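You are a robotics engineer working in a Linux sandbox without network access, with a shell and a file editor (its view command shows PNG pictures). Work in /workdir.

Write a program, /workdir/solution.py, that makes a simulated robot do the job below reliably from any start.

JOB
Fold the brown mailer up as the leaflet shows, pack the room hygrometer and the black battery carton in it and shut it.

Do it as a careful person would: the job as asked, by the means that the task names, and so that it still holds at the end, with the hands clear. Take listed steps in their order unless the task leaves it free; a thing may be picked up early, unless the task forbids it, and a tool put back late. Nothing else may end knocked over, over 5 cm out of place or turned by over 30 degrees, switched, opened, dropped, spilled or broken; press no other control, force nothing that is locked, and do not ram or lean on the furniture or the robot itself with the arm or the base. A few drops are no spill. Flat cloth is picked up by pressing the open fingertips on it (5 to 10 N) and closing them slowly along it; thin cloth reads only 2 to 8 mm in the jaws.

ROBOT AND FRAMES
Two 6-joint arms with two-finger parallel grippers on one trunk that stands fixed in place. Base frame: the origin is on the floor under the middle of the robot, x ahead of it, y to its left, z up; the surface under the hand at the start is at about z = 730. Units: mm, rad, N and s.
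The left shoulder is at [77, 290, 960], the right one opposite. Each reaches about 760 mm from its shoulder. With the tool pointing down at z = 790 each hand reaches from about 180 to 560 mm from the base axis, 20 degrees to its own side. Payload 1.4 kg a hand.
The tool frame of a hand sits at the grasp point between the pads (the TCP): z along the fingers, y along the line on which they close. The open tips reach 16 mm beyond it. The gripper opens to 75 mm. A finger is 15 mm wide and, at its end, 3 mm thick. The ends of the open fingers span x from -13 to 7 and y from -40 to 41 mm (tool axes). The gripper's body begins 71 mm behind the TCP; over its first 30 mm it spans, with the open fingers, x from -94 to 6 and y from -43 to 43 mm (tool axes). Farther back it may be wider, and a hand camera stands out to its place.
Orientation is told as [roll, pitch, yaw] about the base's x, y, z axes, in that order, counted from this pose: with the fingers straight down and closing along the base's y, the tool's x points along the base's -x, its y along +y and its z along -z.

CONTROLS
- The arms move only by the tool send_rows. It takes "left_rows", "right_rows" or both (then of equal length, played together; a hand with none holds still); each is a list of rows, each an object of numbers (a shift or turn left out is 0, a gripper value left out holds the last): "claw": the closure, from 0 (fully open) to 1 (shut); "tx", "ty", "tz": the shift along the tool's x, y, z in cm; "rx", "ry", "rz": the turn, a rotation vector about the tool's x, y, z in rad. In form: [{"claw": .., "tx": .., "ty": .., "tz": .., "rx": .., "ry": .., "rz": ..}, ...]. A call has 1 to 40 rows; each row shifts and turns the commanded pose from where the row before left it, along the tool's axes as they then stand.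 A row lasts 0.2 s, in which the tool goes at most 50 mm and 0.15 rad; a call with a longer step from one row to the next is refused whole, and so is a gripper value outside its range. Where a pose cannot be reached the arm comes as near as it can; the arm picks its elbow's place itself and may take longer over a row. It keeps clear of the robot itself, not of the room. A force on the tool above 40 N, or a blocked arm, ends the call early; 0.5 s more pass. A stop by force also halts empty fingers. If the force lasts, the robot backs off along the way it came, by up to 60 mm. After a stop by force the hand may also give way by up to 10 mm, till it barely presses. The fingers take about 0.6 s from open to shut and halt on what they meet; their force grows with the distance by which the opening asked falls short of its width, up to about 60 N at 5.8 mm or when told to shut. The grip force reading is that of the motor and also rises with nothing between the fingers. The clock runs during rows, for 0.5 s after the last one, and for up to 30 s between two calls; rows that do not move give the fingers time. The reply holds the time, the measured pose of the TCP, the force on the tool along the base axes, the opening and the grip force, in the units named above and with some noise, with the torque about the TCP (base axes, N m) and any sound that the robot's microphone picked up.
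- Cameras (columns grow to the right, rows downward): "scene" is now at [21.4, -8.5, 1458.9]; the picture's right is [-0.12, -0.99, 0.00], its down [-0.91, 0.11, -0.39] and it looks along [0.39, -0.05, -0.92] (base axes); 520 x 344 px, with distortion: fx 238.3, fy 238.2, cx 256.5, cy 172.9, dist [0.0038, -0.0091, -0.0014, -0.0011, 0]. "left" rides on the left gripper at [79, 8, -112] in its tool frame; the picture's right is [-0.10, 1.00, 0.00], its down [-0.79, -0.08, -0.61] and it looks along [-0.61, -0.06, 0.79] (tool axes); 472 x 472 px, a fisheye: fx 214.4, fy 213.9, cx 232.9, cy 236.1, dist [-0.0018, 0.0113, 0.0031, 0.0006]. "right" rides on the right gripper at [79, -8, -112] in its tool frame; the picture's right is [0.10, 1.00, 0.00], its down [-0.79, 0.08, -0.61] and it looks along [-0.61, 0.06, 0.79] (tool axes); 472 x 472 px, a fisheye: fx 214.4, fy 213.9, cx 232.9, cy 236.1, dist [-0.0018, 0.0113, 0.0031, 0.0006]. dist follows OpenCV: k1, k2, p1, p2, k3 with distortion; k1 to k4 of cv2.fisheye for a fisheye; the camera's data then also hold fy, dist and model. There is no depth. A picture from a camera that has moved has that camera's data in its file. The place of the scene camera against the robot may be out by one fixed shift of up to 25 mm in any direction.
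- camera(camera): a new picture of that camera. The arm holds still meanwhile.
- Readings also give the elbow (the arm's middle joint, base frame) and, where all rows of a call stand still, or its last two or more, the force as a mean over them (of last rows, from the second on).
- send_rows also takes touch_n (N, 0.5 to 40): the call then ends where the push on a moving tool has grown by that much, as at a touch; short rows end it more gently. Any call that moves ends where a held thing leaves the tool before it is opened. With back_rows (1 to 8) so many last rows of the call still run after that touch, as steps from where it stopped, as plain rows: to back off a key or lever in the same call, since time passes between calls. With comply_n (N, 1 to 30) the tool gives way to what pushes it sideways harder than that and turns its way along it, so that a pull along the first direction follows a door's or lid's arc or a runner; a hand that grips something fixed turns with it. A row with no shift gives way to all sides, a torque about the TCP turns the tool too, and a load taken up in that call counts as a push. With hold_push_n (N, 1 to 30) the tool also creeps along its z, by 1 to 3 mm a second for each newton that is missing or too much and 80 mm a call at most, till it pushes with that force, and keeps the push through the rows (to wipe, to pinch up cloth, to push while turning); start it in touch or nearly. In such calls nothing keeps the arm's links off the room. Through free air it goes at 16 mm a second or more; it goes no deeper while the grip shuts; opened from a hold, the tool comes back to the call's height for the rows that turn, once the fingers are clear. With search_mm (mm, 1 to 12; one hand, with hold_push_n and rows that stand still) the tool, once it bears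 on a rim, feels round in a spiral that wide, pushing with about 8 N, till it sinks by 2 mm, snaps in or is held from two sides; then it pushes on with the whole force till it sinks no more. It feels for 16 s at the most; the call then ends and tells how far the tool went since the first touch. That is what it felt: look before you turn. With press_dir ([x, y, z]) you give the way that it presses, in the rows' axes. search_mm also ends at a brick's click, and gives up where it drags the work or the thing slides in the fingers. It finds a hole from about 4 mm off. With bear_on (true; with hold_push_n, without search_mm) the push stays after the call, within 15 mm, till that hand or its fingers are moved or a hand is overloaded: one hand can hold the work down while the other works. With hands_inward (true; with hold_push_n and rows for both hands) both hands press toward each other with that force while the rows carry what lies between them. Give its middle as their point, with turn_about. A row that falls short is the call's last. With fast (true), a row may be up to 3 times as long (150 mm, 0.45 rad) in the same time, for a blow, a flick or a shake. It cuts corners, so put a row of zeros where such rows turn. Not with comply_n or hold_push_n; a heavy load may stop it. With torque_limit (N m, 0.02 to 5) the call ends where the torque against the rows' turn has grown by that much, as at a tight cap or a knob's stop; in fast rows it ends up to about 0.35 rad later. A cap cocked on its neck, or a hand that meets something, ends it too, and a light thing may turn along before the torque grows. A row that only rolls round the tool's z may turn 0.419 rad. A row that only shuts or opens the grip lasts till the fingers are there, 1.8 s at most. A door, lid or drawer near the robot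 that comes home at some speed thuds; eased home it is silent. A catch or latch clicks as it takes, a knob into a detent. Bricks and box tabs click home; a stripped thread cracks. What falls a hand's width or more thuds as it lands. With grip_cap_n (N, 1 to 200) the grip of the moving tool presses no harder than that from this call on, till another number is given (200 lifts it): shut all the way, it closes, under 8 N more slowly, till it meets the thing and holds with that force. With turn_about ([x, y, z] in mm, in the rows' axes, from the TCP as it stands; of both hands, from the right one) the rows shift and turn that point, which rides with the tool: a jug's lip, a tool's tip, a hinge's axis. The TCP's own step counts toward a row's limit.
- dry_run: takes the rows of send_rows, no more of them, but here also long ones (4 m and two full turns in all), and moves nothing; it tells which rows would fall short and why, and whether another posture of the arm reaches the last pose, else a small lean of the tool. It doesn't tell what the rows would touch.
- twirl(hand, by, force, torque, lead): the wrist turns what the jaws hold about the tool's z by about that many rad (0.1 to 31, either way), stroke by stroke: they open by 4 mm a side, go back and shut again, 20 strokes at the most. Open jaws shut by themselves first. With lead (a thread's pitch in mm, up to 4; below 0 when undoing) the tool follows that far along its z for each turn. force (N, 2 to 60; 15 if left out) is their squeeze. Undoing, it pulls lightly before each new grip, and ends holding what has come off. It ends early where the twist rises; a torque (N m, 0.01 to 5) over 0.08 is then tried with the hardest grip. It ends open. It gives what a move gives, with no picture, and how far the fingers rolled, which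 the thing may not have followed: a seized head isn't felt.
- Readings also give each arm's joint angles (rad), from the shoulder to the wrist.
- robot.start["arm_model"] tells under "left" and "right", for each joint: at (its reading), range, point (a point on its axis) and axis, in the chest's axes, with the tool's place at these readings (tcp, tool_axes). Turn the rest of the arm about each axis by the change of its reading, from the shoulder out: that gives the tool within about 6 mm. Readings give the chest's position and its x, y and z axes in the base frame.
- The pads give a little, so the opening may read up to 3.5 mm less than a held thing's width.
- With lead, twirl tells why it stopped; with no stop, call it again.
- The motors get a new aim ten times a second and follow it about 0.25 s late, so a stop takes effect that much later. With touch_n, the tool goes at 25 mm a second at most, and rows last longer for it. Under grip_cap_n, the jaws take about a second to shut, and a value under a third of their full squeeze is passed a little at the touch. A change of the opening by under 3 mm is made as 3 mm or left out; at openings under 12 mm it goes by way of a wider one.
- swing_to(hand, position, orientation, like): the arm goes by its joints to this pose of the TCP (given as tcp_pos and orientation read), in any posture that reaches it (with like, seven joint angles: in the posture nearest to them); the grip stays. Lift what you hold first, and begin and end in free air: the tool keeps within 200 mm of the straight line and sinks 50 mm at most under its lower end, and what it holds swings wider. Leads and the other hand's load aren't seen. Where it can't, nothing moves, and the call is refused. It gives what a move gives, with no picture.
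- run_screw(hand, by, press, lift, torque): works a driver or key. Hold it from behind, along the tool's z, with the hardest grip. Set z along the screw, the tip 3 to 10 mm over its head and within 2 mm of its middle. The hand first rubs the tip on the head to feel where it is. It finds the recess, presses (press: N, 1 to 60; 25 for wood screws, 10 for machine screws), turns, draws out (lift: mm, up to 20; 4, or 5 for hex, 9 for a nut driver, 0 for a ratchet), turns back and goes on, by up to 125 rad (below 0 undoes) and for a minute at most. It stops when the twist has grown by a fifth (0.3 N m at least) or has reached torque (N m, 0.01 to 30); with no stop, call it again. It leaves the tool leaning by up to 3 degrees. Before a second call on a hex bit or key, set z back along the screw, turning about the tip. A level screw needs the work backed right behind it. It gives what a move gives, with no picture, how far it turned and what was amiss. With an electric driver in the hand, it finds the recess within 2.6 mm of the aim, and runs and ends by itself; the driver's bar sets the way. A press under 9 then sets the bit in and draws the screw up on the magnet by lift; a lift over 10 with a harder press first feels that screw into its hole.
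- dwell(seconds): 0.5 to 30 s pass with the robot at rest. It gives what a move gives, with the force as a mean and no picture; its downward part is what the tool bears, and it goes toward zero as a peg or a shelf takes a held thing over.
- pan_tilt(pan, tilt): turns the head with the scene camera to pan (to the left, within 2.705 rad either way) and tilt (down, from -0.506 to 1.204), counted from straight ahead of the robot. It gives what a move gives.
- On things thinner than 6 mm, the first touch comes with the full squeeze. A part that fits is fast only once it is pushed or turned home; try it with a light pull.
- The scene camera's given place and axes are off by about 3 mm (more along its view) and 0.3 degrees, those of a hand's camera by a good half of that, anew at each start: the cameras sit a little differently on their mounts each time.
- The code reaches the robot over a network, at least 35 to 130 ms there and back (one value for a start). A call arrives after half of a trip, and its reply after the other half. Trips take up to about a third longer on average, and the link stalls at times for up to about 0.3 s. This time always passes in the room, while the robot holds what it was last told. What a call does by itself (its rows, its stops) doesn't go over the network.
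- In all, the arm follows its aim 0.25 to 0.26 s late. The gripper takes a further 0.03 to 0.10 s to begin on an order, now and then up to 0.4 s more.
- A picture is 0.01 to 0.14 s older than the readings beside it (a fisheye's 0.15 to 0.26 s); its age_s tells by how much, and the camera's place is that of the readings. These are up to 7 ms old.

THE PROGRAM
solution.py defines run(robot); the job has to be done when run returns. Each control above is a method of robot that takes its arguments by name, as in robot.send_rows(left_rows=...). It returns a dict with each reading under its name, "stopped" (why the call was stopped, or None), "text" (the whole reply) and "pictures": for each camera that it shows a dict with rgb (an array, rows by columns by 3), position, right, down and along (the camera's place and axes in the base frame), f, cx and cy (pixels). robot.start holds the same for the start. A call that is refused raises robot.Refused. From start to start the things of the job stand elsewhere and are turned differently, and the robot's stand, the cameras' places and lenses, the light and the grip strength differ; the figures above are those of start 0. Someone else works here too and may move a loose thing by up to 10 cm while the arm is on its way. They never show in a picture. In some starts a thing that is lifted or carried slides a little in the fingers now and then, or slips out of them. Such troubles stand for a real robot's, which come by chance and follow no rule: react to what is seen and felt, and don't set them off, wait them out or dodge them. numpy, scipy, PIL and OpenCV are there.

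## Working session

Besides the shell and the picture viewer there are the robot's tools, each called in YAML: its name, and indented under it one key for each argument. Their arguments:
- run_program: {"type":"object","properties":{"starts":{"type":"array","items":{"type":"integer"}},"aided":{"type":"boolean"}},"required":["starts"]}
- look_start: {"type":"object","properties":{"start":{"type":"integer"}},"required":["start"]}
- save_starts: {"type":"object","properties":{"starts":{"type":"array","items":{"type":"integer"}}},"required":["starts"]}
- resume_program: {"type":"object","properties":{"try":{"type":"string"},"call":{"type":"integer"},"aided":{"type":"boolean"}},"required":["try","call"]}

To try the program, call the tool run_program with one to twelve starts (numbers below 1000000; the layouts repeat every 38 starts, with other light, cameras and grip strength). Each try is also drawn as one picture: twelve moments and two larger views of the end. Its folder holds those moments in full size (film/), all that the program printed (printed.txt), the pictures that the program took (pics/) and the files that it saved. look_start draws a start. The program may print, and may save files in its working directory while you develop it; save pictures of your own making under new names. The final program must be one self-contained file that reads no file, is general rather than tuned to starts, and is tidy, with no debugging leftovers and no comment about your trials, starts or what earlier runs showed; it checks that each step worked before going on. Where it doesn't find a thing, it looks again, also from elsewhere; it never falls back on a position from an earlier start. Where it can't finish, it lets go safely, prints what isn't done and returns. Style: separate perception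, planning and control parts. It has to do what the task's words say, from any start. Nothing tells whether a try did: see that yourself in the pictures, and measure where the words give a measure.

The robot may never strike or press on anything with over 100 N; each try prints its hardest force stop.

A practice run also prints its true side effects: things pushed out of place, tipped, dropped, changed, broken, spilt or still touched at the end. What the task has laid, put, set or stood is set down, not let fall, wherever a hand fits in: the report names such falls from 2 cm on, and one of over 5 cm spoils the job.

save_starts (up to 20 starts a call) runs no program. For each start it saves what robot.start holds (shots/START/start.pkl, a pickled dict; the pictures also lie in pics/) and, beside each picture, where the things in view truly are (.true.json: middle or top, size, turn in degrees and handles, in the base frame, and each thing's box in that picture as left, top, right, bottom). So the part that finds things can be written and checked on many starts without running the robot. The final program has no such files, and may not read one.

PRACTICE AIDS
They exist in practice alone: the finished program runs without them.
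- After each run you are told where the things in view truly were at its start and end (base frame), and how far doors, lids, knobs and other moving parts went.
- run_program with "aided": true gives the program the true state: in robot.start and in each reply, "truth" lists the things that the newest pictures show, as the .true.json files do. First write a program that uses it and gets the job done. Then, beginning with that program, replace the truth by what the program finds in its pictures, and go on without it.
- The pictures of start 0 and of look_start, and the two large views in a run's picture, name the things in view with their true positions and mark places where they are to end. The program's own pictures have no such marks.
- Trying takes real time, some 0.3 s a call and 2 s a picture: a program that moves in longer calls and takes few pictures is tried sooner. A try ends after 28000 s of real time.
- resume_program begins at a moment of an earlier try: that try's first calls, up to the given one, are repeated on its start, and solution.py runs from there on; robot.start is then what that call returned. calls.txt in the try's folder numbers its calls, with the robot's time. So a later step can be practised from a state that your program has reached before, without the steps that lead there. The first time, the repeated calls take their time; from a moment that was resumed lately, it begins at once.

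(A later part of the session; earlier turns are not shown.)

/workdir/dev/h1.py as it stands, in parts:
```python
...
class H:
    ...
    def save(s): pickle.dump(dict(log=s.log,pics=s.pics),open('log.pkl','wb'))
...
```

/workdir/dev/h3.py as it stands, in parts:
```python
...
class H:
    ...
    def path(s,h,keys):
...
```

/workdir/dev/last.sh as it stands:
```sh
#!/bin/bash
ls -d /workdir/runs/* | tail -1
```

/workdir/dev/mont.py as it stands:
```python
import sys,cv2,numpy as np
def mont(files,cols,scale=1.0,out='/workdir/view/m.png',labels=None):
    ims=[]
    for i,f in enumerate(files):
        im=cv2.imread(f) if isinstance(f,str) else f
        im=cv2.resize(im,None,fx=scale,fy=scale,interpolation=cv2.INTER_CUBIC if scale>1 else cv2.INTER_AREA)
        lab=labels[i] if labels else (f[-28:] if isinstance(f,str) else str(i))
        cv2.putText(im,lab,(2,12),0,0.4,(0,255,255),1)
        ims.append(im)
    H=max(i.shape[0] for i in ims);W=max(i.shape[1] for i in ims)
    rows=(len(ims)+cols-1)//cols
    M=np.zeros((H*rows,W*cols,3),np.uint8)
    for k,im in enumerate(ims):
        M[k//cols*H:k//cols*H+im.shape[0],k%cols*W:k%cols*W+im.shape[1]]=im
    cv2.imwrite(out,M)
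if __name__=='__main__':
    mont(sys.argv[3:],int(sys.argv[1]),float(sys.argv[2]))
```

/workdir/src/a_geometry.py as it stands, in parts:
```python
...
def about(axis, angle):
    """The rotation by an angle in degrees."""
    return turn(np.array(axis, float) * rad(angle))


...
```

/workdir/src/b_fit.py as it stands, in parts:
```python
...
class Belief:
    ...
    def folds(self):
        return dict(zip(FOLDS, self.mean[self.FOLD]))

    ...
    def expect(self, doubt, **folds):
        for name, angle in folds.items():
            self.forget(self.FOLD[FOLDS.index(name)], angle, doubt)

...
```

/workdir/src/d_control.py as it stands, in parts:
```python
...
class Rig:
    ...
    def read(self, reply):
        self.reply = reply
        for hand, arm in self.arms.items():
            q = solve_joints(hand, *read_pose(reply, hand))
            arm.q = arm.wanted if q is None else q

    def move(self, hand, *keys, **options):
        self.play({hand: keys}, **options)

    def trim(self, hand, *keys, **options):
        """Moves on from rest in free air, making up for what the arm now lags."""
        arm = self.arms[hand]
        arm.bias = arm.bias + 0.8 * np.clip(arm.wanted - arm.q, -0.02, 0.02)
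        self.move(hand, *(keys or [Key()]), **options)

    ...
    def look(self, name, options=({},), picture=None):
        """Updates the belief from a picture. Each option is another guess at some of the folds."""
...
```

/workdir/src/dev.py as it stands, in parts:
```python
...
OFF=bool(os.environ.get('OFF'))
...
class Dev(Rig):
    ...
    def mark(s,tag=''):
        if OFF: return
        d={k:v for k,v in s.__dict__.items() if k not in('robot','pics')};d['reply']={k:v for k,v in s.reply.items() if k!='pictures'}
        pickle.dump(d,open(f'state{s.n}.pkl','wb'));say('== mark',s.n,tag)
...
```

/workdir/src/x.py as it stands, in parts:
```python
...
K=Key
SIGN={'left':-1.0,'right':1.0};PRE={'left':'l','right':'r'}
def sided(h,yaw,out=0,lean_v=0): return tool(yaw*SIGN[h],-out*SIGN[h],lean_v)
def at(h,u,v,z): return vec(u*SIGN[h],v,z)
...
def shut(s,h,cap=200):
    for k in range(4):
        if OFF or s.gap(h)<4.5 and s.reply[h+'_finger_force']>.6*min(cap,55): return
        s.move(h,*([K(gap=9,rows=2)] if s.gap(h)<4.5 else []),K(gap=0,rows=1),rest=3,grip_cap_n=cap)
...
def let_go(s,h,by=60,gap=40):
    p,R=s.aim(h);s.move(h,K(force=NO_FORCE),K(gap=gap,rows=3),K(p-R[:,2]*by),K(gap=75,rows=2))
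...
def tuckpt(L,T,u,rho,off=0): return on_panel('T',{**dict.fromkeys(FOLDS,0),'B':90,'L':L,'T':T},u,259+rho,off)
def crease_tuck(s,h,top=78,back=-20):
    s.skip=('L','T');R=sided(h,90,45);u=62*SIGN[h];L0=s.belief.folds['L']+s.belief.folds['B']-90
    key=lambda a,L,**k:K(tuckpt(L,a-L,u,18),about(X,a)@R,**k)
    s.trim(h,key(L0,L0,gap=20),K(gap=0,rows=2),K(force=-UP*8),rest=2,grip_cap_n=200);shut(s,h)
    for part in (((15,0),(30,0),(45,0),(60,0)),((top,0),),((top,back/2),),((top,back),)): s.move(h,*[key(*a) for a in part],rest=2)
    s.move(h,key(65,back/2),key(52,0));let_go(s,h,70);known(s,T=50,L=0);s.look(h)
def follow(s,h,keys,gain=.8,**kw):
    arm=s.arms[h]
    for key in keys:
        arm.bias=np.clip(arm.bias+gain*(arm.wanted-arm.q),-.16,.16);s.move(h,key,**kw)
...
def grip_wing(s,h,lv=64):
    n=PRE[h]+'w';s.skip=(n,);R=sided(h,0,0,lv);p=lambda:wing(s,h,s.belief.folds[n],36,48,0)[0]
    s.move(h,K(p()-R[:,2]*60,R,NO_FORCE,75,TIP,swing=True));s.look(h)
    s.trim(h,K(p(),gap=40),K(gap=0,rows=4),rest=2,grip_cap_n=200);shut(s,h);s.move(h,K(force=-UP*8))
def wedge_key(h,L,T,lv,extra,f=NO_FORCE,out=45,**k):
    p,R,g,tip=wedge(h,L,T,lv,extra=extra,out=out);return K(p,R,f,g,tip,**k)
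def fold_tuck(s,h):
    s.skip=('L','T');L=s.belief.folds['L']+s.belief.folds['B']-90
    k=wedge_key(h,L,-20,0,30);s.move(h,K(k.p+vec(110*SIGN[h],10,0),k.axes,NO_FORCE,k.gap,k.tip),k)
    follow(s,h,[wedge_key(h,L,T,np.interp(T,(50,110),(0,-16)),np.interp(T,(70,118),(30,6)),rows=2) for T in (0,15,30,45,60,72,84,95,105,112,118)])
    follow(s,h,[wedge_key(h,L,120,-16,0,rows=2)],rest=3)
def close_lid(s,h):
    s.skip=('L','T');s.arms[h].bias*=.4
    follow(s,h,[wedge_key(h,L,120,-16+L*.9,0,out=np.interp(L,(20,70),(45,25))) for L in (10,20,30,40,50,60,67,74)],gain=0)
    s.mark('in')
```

resume_program:
  try: "065_start24"
  call: 192
  aided: true

```text
start 24: the program ran to its end; ended at 438 s after 30 calls; force stops 0; side effects: pk box right dust is still touched; picture: runs/067_start24/film.png
truly, at the start (base frame, mm): brown mailer middle [359.0, 28.0, 731.0], turned -87.0 degrees; room hygrometer middle [452.0, 359.0, 740.0], turned 58.0 degrees; brown mailer inside top [363.0, 28.0, 733.0], turned -87.0 degrees; black battery carton middle [382.0, -278.0, 738.0], turned 76.0 degrees; brown mailer left wall top middle [348.0, 202.0, 731.0], turned to 0.0 degrees (shut 90.0, open 0.0); brown mailer left outer wall middle [351.0, 167.0, 731.0], turned to 0.0 degrees (shut 90.0, open 0.0); brown mailer left inner wall middle [346.0, 236.0, 731.0], turned to 0.0 degrees (shut 90.0, open 0.0); brown mailer left front ear middle [254.0, 156.0, 731.0], turned to -0.0 degrees (shut 90.0, open 0.0); brown mailer left back ear middle [447.0, 168.0, 731.0], turned to 0.0 degrees (shut 90.0, open 0.0); brown mailer right front ear middle [270.0, -113.0, 731.0], turned to -0.0 degrees (shut 90.0, open 0.0); brown mailer right wall top middle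 [369.0, -147.0, 731.0], turned to 0.0 degrees (shut 90.0, open 0.0); brown mailer right outer wall middle [367.0, -112.0, 731.0], turned to 0.0 degrees (shut 90.0, open 0.0); brown mailer right inner wall middle [371.0, -181.0, 731.0], turned to 0.0 degrees (shut 90.0, open 0.0); brown mailer right back ear middle [463.0, -101.0, 731.0], turned to 0.0 degrees (shut 90.0, open 0.0); brown mailer front wall middle [261.0, 22.0, 731.0], turned to 0.0 degrees (shut 90.0, open 0.0); brown mailer back wall middle [457.0, 34.0, 731.0], turned to -0.0 degrees (shut 90.0, open 0.0)
truly, at the end (base frame, mm): brown mailer middle [189.0, 132.0, 729.0], turned -99.0 degrees; room hygrometer middle [452.0, 359.0, 740.0], turned 58.0 degrees; brown mailer inside top [193.0, 131.0, 731.0], turned -99.0 degrees; black battery carton middle [382.0, -278.0, 738.0], turned 76.0 degrees; brown mailer left lid wing middle [223.0, 225.0, 862.0], turned to 81.7 degrees (shut 90.0, open 0.0); brown mailer back wall middle [249.0, 121.0, 769.0], turned to 91.1 degrees (shut 90.0, open 0.0); brown mailer right lid wing middle [191.0, 31.0, 857.0], turned to 91.6 degrees (shut 90.0, open 0.0); brown mailer lid middle [229.0, 122.0, 863.0], turned to 4.1 degrees (shut 90.0, open 0.0); brown mailer left wall top middle [197.0, 235.0, 794.0], turned to 82.7 degrees (shut 90.0, open 0.0); brown mailer right wall top middle [163.0, 28.0, 789.0], turned to 82.4 degrees (shut 90.0, open 0.0); brown mailer right inner wall middle [168.0, 31.0, 759.0], turned to 96.9 degrees (shut 90.0, open 0.0); brown mailer right outer wall middle [167.0, 24.0, 757.0], turned to 89.6 degrees (shut 90.0, open 0.0); brown mailer tuck flap middle [207.0, 123.0, 953.0], turned to 1.2 degrees (shut 90.0, open 0.0);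 brown mailer left outer wall middle [202.0, 239.0, 762.0], turned to 89.6 degrees (shut 90.0, open 0.0); brown mailer left inner wall middle [201.0, 232.0, 763.0], turned to 96.6 degrees (shut 90.0, open 0.0); brown mailer left front ear middle [166.0, 241.0, 756.0], turned to 89.6 degrees (shut 90.0, open 0.0)
truly, parts that move: brown mailer left wall top turns from 90 (shut) to 0 (open) degrees: 0 at the start, 0 to 82.7 on the way, 82.7 at the end; brown mailer left outer wall turns from 90 (shut) to 0 (open) degrees: 0 at the start, 0 to 89.6 on the way, 89.6 at the end; brown mailer left inner wall turns from 90 (shut) to 0 (open) degrees: 0 at the start, 0 to 96.7 on the way, 96.6 at the end; brown mailer left front ear turns from 90 (shut) to 0 (open) degrees: -0 at the start, -0 to 89.6 on the way, 89.6 at the end; brown mailer left back ear turns from 90 (shut) to 0 (open) degrees: 0 at the start, 0 to 0 on the way, 0 at the end; brown mailer right front ear turns from 90 (shut) to 0 (open) degrees: -0 at the start, -0 to -0 on the way, -0 at the end; brown mailer right wall top turns from 90 (shut) to 0 (open) degrees: 0 at the start, 0 to 82.4 on the way, 82.4 at the end; brown mailer right outer wall turns from 90 (shut) to 0 (open) degrees: 0 at the start, 0 to 89.6 on the way, 89.6 at the end
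```

```bash
cd /workdir; cat $(sh dev/last.sh)/log.txt | cut -c1-170
```

```text
193 grip_wing:220 l -97,-25,137 e-2,0,-1 F2,2,-1 g75 box-1,10,2,y-2   
194 LOOK l q0.65 c9 n39 tip -97,-29,133 box-1,9,2,y-2 
195 grip_wing:221 l -94,30,109 e2,0,-3 F-2,-3,2 g2/58 box-1,9,2,y-2 lw=93  
196 grip_wing:221 l -95,29,108 e0,0,-4 F-1,1,9 g2/58 box-1,9,2,y-2   
197 let_go:114 r 128,64,234 e-1,0,1 F-1,0,-2 g75 box-1,9,2,y-2 L=2 lw=92  
198 run:6 r 128,65,234 e-1,0,1 F-2,-1,-2 g75 box-1,9,2,y-2   
199 LOOK r q0.81 c6 n43 tip 128,63,233 box-1,9,2,y-2 
== mark 199 wing held
200 fold_tuck:226 r 0,76,236 e0,-2,0 F3,-5,-1 g15 box-1,9,2,y-2   
201 follow:212 r -1,70,238 e-1,8,-0 F-2,5,3 g30 box-1,9,2,y-2 T=2  
202 follow:212 r -1,58,237 e-1,7,1 F-2,6,2 g41 box-4,4,2,y-5 B=91 T=6 lw=95  
203 follow:212 r -1,48,237 e-1,8,5 r2,1,-0 F-2,7,3 g52 box-5,1,2,y-8 F=90 T=8 lw=98  
204 follow:212 r -2,42,236 e-2,11,11 r3,2,-1 F-1,7,4 g62 box-7,-2,1,y-10 L=3 lw=99  
205 follow:212 r -1,30,221 e-1,5,5 r2,1,-0 F1,3,4 g69 box-7,-2,1,y-10 L=7 T=10 lw=100  
206 follow:212 r -2,29,217 e-2,8,9 r2,1,-1 F3,0,3 g71 box-8,-3,1,y-11 lw=101  
207 follow:212 r -3,24,208 e-3,6,9 r2,2,-0 F2,2,6 g68 box-8,-3,1,y-11 L=10 T=9  
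208 follow:212 r -3,23,196 e-3,4,6 F1,3,6 g63 box-8,-3,1,y-11 L=13 T=4 lw=102  
209 follow:212 r -2,23,189 e-2,3,7 F3,3,8 g60 box-8,-3,1,y-11 L=14 T=2  
210 follow:212 r -3,20,188 e-3,-1,10 r-1,2,0 F2,3,10 g56 box-8,-3,1,y-11 L=15  
211 follow:212 r 3,22,164 e3,-2,-9 F0,7,8 g49 box-8,-4,1,y-11 L=17  
212 follow:212 r 4,22,164 e4,-2,-8 F0,11,6 g42 box-8,-4,1,y-11   
== mark 212 wedge
213 let_go:114 l -95,-34,143 e1,-1,1 F2,2,-2 g74 box-31,-70,1,y-30 L=4 T=1 lw=92  
214 run:8 l -230,-57,165 e0,1,2 F1,0,-2 g74 box-33,-71,1,y-29 F=89 lw=82  
215 follow:212 r 8,-12,147 e8,-21,-18 r-5,-3,1 F-1,5,1 g42 box-33,-71,1,y-29   
216 follow:212 r 11,-27,135 e11,-20,-18 r-4,-4,0 F-1,4,-0 g42 box-35,-79,1,y-31 L=7  
217 follow:212 r 12,-42,120 e12,-20,-19 r-4,-4,1 F-2,3,-0 g42 box-39,-90,8,y-32,t6 F=83  
218 follow:212 r 15,-52,101 e15,-19,-21 r-4,-5,0 F-2,3,-1 g42 box-47,-110,13,y-37,t10 F=79  
219 follow:212 r 16,-58,84 e16,-16,-20 r-3,-4,0 F1,0,2 g42 box-57,-113,25,y-31,t21 F=69 L=8  
220 follow:212 r 22,-66,60 e22,-19,-25 r-3,-6,1 F0,0,1 g42 box-106,-202,-1,y-8,t8 F=81 L=4  
221 follow:212 r 21,-63,49 e21,-14,-22 r-3,-6,1 F0,1,3 g42 box-106,-202,-1,y-8,t8   
222 follow:212 r 22,-61,36 e22,-12,-21 r-2,-6,0 F-1,0,2 g42 box-106,-203,-1,y-8,t8   
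== mark 222 in
```

```bash
cd /workdir; python3 - <<'E'
t=open('src/x.py').read()
a=t.index('def fold_tuck(');b=t.index('def close_lid(')
t=t[:a]+'''def fold_tuck(s,h):
    s.skip=('L','T');L=s.belief.folds['L']+s.belief.folds['B']-90;T0=s.belief.folds['T']
    k=wedge_key(h,L,T0,0,50);s.move(h,K(k.p+vec(90*SIGN[h],-15,35),k.axes,NO_FORCE,75,k.tip,swing=True),K(k.p+UP*18));s.look(h)
    L=s.belief.folds['L']+s.belief.folds['B']-90;s.trim(h,wedge_key(h,L,T0,0,50))
    follow(s,h,[wedge_key(h,L,T,np.interp(T,(50,110),(0,-16)),np.interp(T,(70,118),(30,6)),rows=2) for T in (55,65,75,85,95,105,112,118)])
    follow(s,h,[wedge_key(h,L,120,-16,0,rows=2)],rest=3)
'''+t[b:]
open('src/x.py','w').write(t)
E
cat > solution.py <<'E'
import sys; sys.path.insert(0,'/workdir/src')
from x import *
@guard
def run(robot):
    s=Dev(robot,(65,201));s.belief.expect(2,T=44,L=2)
    grip_wing(s,'left');s.mark('wing held')
    fold_tuck(s,'right');s.mark('wedge')
    if not OFF and s.ang['T']<90: return
    s.skip=('lw',);let_go(s,'left',70,30);s.move('left',K(at('left',230,-60,160),sided('left',20,20,40),swing=True))
    close_lid(s,'right')
E
OFF=1 python3 -c "import solution,dev;solution.run(None)" | grep -v 'follow.*body T'
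```

```text
(no output)
```

resume_program:
  try: "065_start24"
  call: 201
  aided: true

```text
start 24: the program ran to its end; ended at 437 s after 16 calls; force stops 0; side effects: pk box flap is still touched; pk box left dust is still touched; picture: runs/068_start24/film.png
truly, at the start (base frame, mm): brown mailer middle [359.0, 28.0, 731.0], turned -87.0 degrees; room hygrometer middle [452.0, 359.0, 740.0], turned 58.0 degrees; brown mailer inside top [363.0, 28.0, 733.0], turned -87.0 degrees; black battery carton middle [382.0, -278.0, 738.0], turned 76.0 degrees; brown mailer left wall top middle [348.0, 202.0, 731.0], turned to 0.0 degrees (shut 90.0, open 0.0); brown mailer left outer wall middle [351.0, 167.0, 731.0], turned to 0.0 degrees (shut 90.0, open 0.0); brown mailer left inner wall middle [346.0, 236.0, 731.0], turned to 0.0 degrees (shut 90.0, open 0.0); brown mailer left front ear middle [254.0, 156.0, 731.0], turned to -0.0 degrees (shut 90.0, open 0.0); brown mailer left back ear middle [447.0, 168.0, 731.0], turned to 0.0 degrees (shut 90.0, open 0.0); brown mailer right front ear middle [270.0, -113.0, 731.0], turned to -0.0 degrees (shut 90.0, open 0.0); brown mailer right wall top middle [369.0, -147.0, 731.0], turned to 0.0 degrees (shut 90.0, open 0.0); brown mailer right outer wall middle [367.0, -112.0, 731.0], turned to 0.0 degrees (shut 90.0, open 0.0); brown mailer right inner wall middle [371.0, -181.0, 731.0], turned to 0.0 degrees (shut 90.0, open 0.0); brown mailer right back ear middle [463.0, -101.0, 731.0], turned to 0.0 degrees (shut 90.0, open 0.0); brown mailer front wall middle [261.0, 22.0, 731.0], turned to 0.0 degrees (shut 90.0, open 0.0); brown mailer back wall middle [457.0, 34.0, 731.0],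 turned to -0.0 degrees (shut 90.0, open 0.0)
truly, at the end (base frame, mm): brown mailer middle [393.0, 16.0, 732.0], turned -91.0 degrees; room hygrometer middle [452.0, 359.0, 740.0], turned 58.0 degrees; brown mailer inside top [397.0, 16.0, 733.0], turned -91.0 degrees; black battery carton middle [382.0, -278.0, 738.0], turned 76.0 degrees; brown mailer left lid wing middle [432.0, 112.0, 859.0], turned to 89.7 degrees (shut 90.0, open 0.0); brown mailer tuck flap middle [424.0, 15.0, 931.0], turned to 72.2 degrees (shut 90.0, open 0.0); brown mailer left wall top middle [394.0, 121.0, 795.0], turned to 82.6 degrees (shut 90.0, open 0.0); brown mailer lid middle [455.0, 15.0, 859.0], turned to 2.5 degrees (shut 90.0, open 0.0); brown mailer left inner wall middle [394.0, 117.0, 764.0], turned to 96.7 degrees (shut 90.0, open 0.0); brown mailer left outer wall middle [394.0, 124.0, 763.0], turned to 89.6 degrees (shut 90.0, open 0.0); brown mailer left front ear middle [358.0, 121.0, 762.0], turned to 89.6 degrees (shut 90.0, open 0.0); brown mailer right lid wing middle [430.0, -81.0, 859.0], turned to 91.9 degrees (shut 90.0, open 0.0); brown mailer back wall middle [459.0, 15.0, 763.0], turned to 91.0 degrees (shut 90.0, open 0.0); brown mailer front wall middle [327.0, 16.0, 763.0], turned to 89.4 degrees (shut 90.0, open 0.0); brown mailer right wall top middle [393.0, -90.0, 795.0], turned to 82.4 degrees (shut 90.0, open 0.0); brown mailer right inner wall middle [393.0, -86.0, 764.0], turned to 96.9 degrees (shut 90.0, open 0.0)
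truly, parts that move: brown mailer left wall top turns from 90 (shut) to 0 (open) degrees: 0 at the start, 0 to 82.6 on the way, 82.6 at the end; brown mailer left outer wall turns from 90 (shut) to 0 (open) degrees: 0 at the start, 0 to 89.6 on the way, 89.6 at the end; brown mailer left inner wall turns from 90 (shut) to 0 (open) degrees: 0 at the start, 0 to 96.7 on the way, 96.7 at the end; brown mailer left front ear turns from 90 (shut) to 0 (open) degrees: -0 at the start, -0 to 89.6 on the way, 89.6 at the end; brown mailer left back ear turns from 90 (shut) to 0 (open) degrees: 0 at the start, 0 to 0 on the way, 0 at the end; brown mailer right front ear turns from 90 (shut) to 0 (open) degrees: -0 at the start, -0 to -0 on the way, -0 at the end; brown mailer right wall top turns from 90 (shut) to 0 (open) degrees: 0 at the start, 0 to 82.4 on the way, 82.4 at the end; brown mailer right outer wall turns from 90 (shut) to 0 (open) degrees: 0 at the start, 0 to 89.6 on the way, 89.6 at the end
```

```bash
cd /workdir; cat $(sh dev/last.sh)/log.txt | cut -c1-170
```

```text
202 grip_wing:220 l -97,-27,136 e-2,-1,-1 F1,2,-1 g75 box2,4,1,y1   
203 LOOK l q0.74 c17 n44 tip -99,-32,132 box2,3,1,y1 
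204 grip_wing:221 l -93,30,110 e2,1,-1 F0,-3,1 g2/58 box4,5,3,y0,t1 lw=90  
205 grip_wing:221 l -95,28,107 e0,-1,-4 F1,-1,9 g2/58 box5,4,2,y1 L=3  
== mark 205 wing held
206 fold_tuck:226 r 1,32,241 e0,0,-1 F1,-4,-2 g75 box5,4,2,y1 T=40  
207 LOOK r q0.63 c3 n27 tip -2,32,242 box5,4,2,y1  T~44(40) lw~92(90)
208 fold_tuck:227 r -2,29,224 e-2,1,-0 F-3,6,2 g75 box5,4,2,y1 T=52  
209 follow:212 r -1,30,222 e-1,7,4 F-2,6,3 g67 box5,4,2,y1 T=53  
210 follow:212 r -1,21,217 e-1,1,5 F1,-4,0 g71 box4,3,2,y0 T=62  
211 follow:212 r -2,15,210 e-2,-2,6 F2,-5,2 g71 box4,3,2,y0 T=72  
212 follow:212 r -5,19,208 e-5,3,12 r1,2,-0 F1,-4,4 g68 box4,3,2,y0   
213 follow:212 r -7,22,205 e-7,6,16 r1,3,0 F2,-2,8 g64 box4,3,2,y0   
214 follow:212 r -9,26,203 e-9,8,21 r3,4,0 F2,0,10 g58 box4,3,2,y0   
215 follow:212 r -11,30,200 e-11,11,24 r3,5,0 F1,1,15 g54 box4,3,2,y0 B=91  
216 follow:212 r -12,31,195 e-12,10,23 r3,5,0 F-1,6,22 g49 box4,3,2,y0 L=2  
217 follow:212 r -9,29,196 e-9,7,25 r3,5,0 F1,6,21 g42 box4,3,2,y0   
== mark 217 wedge
```

```bash
cd /workdir; ls runs/068_start24/film/; python3 dev/mont.py 2 1.3 runs/068_start24/fit203l.png runs/068_start24/fit207r.png; python3 -c "
from PIL import Image
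im=Image.open('runs/068_start24/film.png');print(im.size);im.crop((0,600,1280,1000)).save('view/m2.png')"
```

```text
00_412s.png
01_412s.png
02_412s.png
03_434s.png
04_434s.png
05_434s.png
06_434s.png
07_434s.png
08_434s.png
09_437s.png
10_437s.png
11_437s.png
(1280, 1000)
```

View /workdir/view/m2.png

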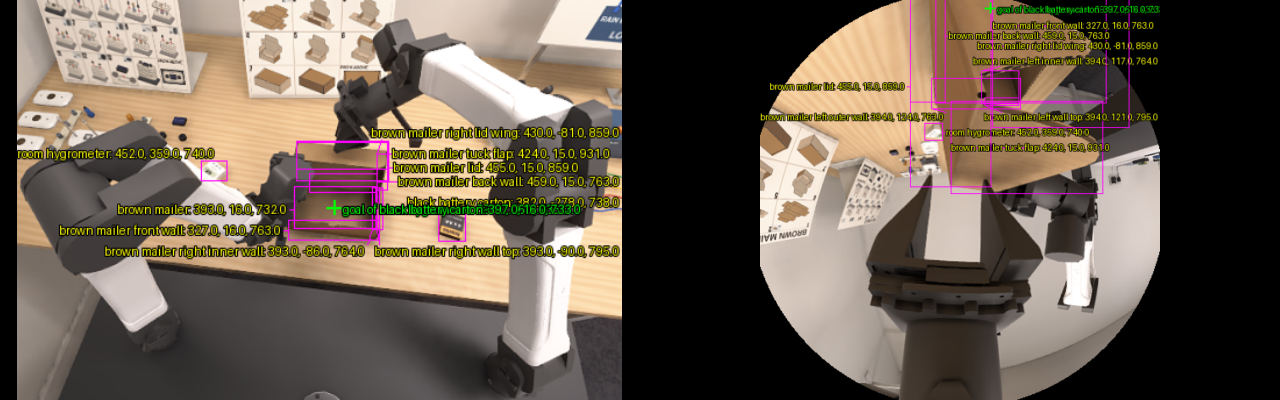

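```bash
cd /workdir; python3 - <<'E'
t=open('src/x.py').read()
a=t.index('def crease_tuck(');b=t.index('def follow(')
t=t[:a]+'''def crease_tuck(s,h,top=74):
    s.skip=('L','T');R=sided(h,90,45);u=62*SIGN[h];L=s.belief.folds['L']+s.belief.folds['B']-90
    key=lambda a,**k:K(tuckpt(L,a-L,u,18),about(X,a)@R,**k)
    s.move(h,K(force=NO_FORCE),K(gap=20,rows=2))
    s.trim(h,key(L,gap=20),K(gap=0,rows=2),K(force=-UP*6),rest=2,grip_cap_n=200);shut(s,h)
    s.move(h,*map(key,np.linspace(L,top,6)[1:]),rest=2);s.belief.expect(4,T=top-6,L=4)
'''+t[b:]
a=t.index('def fold_tuck(');b=t.index('def close_lid(')
t=t[:a]+'''def lid_angle(s): return s.belief.folds['L']+s.belief.folds['B']-90
def fold_tuck(s,h):
    o=OTHER[h];s.skip=('L','T')
    k=wedge_key(h,lid_angle(s),s.belief.folds['T'],0,50);s.move(h,K(k.p+vec(90*SIGN[h],-15,35),k.axes,NO_FORCE,75,k.tip,swing=True),K(k.p+UP*18));s.look(h)
    L,T0=lid_angle(s),s.belief.folds['T'];s.trim(h,wedge_key(h,L,T0,0,50),K(force=-UP*3))
    let_go(s,o,75,16);s.move(o,K(at(o,250,-40,200),sided(o,40,30,20),swing=True))
    follow(s,h,[wedge_key(h,np.interp(T,(T0,118),(L,10)),T,np.interp(T,(T0,110),(0,-16)),np.interp(T,(70,118),(30,6)),-UP*3,rows=2) for T in np.linspace(T0,118,7)])
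    follow(s,h,[wedge_key(h,10,120,-16,0,-UP*3,rows=2)],rest=3)
'''+t[b:]
t=t.replace("""    follow(s,h,[wedge_key(h,L,120,-16+L*.9,0,out=np.interp(L,(20,70),(45,25))) for L in (10,20,30,40,50,60,67,74)],gain=0)""","""    follow(s,h,[wedge_key(h,L,120,-26+L,0,out=np.interp(L,(20,70),(45,25))) for L in (20,30,40,50,60,67,74)],gain=0)""")
open('src/x.py','w').write(t)
E
cat > solution.py <<'E'
import sys; sys.path.insert(0,'/workdir/src')
from x import *
@guard
def run(robot):
    s=Dev(robot,(65,192))
    crease_tuck(s,'right');s.mark('creased')
    fold_tuck(s,'left');s.mark('wedge')
    if not OFF and s.ang['T']<90: return
    close_lid(s,'left')
E
OFF=1 python3 -c "import solution,dev;solution.run(None)" | grep -v 'follow.*body T'
```

```text
let_go:114 clear 93,35,6 115,-4,213
```

resume_program:
  try: "065_start24"
  call: 192
  aided: true

```text
start 24: the program ran to its end; ended at 423 s after 16 calls; force stops 0; side effects: none; picture: runs/069_start24/film.png
truly, at the start (base frame, mm): brown mailer middle [359.0, 28.0, 731.0], turned -87.0 degrees; room hygrometer middle [452.0, 359.0, 740.0], turned 58.0 degrees; brown mailer inside top [363.0, 28.0, 733.0], turned -87.0 degrees; black battery carton middle [382.0, -278.0, 738.0], turned 76.0 degrees; brown mailer left wall top middle [348.0, 202.0, 731.0], turned to 0.0 degrees (shut 90.0, open 0.0); brown mailer left outer wall middle [351.0, 167.0, 731.0], turned to 0.0 degrees (shut 90.0, open 0.0); brown mailer left inner wall middle [346.0, 236.0, 731.0], turned to 0.0 degrees (shut 90.0, open 0.0); brown mailer left front ear middle [254.0, 156.0, 731.0], turned to -0.0 degrees (shut 90.0, open 0.0); brown mailer left back ear middle [447.0, 168.0, 731.0], turned to 0.0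 degrees (shut 90.0, open 0.0); brown mailer right front ear middle [270.0, -113.0, 731.0], turned to -0.0 degrees (shut 90.0, open 0.0); brown mailer right wall top middle [369.0, -147.0, 731.0], turned to 0.0 degrees (shut 90.0, open 0.0); brown mailer right outer wall middle [367.0, -112.0, 731.0], turned to 0.0 degrees (shut 90.0, open 0.0); brown mailer right inner wall middle [371.0, -181.0, 731.0], turned to 0.0 degrees (shut 90.0, open 0.0); brown mailer right back ear middle [463.0, -101.0, 731.0], turned to 0.0 degrees (shut 90.0, open 0.0); brown mailer front wall middle [261.0, 22.0, 731.0], turned to 0.0 degrees (shut 90.0, open 0.0); brown mailer back wall middle [457.0, 34.0, 731.0], turned to -0.0 degrees (shut 90.0, open 0.0)
truly, at the end (base frame, mm): brown mailer middle [345.0, -80.0, 731.0], turned -82.0 degrees; room hygrometer middle [452.0, 359.0, 740.0], turned 58.0 degrees; brown mailer inside top [349.0, -79.0, 733.0], turned -82.0 degrees; black battery carton middle [382.0, -278.0, 738.0], turned 76.0 degrees; brown mailer left lid wing middle [371.0, 21.0, 860.0], turned to 92.1 degrees (shut 90.0, open 0.0); brown mailer lid middle [408.0, -71.0, 859.0], turned to 1.4 degrees (shut 90.0, open 0.0); brown mailer tuck flap middle [388.0, -74.0, 946.0], turned to 37.2 degrees (shut 90.0, open 0.0); brown mailer right lid wing middle [399.0, -176.0, 860.0], turned to 77.1 degrees (shut 90.0, open 0.0); brown mailer left wall top middle [331.0, 24.0, 795.0], turned to 82.6 degrees (shut 90.0, open 0.0); brown mailer right wall top middle [359.0, -184.0, 795.0], turned to 82.4 degrees (shut 90.0, open 0.0); brown mailer back wall middle [410.0, -71.0, 763.0], turned to 90.7 degrees (shut 90.0, open 0.0); brown mailer left inner wall middle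 [331.0, 21.0, 764.0], turned to 96.7 degrees (shut 90.0, open 0.0); brown mailer left outer wall middle [330.0, 28.0, 763.0], turned to 89.6 degrees (shut 90.0, open 0.0); brown mailer right outer wall middle [359.0, -187.0, 763.0], turned to 89.6 degrees (shut 90.0, open 0.0); brown mailer right inner wall middle [359.0, -180.0, 764.0], turned to 96.9 degrees (shut 90.0, open 0.0); brown mailer front wall middle [279.0, -89.0, 763.0], turned to 89.5 degrees (shut 90.0, open 0.0)
truly, parts that move: brown mailer left wall top turns from 90 (shut) to 0 (open) degrees: 0 at the start, 0 to 82.6 on the way, 82.6 at the end; brown mailer left outer wall turns from 90 (shut) to 0 (open) degrees: 0 at the start, 0 to 89.6 on the way, 89.6 at the end; brown mailer left inner wall turns from 90 (shut) to 0 (open) degrees: 0 at the start, 0 to 96.7 on the way, 96.7 at the end; brown mailer left front ear turns from 90 (shut) to 0 (open) degrees: -0 at the start, -0 to -0 on the way, -0 at the end; brown mailer left back ear turns from 90 (shut) to 0 (open) degrees: 0 at the start, 0 to 0 on the way, 0 at the end; brown mailer right front ear turns from 90 (shut) to 0 (open) degrees: -0 at the start, -0 to 89.6 on the way, 89.6 at the end; brown mailer right wall top turns from 90 (shut) to 0 (open) degrees: 0 at the start, 0 to 82.4 on the way, 82.4 at the end; brown mailer right outer wall turns from 90 (shut) to 0 (open) degrees: 0 at the start, 0 to 89.6 on the way, 89.6 at the end
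```

```bash
cd /workdir; cat $(sh dev/last.sh)/log.txt | cut -c1-170
```

```text
193 crease_tu:206 r 72,68,178 e0,2,1 F-1,2,-1 g20 box-1,9,1,y-2   
194 crease_tu:207 r 62,62,209 e0,-2,-3 F0,-1,9 g2/58 box1,8,2,y0 L=2  
195 crease_tu:208 r 60,39,191 e-2,-8,-8 r-2,1,1 F1,-1,7 g2/58 box2,7,1,y2 B=91 L=6 T=67  
== mark 195 creased
196 fold_tuck:227 l 1,14,224 e1,-1,-2 F0,-3,-0 g75 box2,7,1,y2   
197 LOOK l q0.59 c2 n17 tip 1,12,224 box2,7,1,y2  L~5(6) T~67(67)
198 fold_tuck:228 l 2,17,207 e2,7,-0 F1,3,6 g74 box2,7,2,y2 T=68  
199 let_go:114 r 114,-7,217 e-1,-2,4 F-2,1,-1 g75 box39,-52,1,y0 L=1 T=37 CLEAR 92,35,6 
200 fold_tuck:229 r 251,-39,201 e0,0,2 F-2,-1,-1 g75 box101,-41,1,y8 F=90 rw=77  
201 follow:212 l -2,10,203 e-2,1,-3 F1,5,1 g72 box101,-41,1,y8   
202 follow:212 l 0,7,200 e0,0,1 F-1,-5,-1 g72 box101,-41,1,y8   
203 follow:212 l 1,6,192 e1,1,-0 F0,-5,-2 g69 box101,-41,1,y8   
204 follow:212 l 0,5,186 e0,1,1 F-1,-5,-1 g66 box101,-42,1,y8   
205 follow:212 l 0,5,179 e0,0,0 F-1,-5,-1 g63 box101,-42,1,y9   
206 follow:212 l 0,6,171 e0,0,-1 F-2,-6,-0 g60 box101,-42,1,y9   
207 follow:212 l 0,8,166 e0,0,-0 F0,0,2 g51 box101,-42,1,y9   
208 follow:212 l 1,10,163 e1,0,-2 F1,6,-0 g44 box101,-42,1,y9   
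== mark 208 wedge
```

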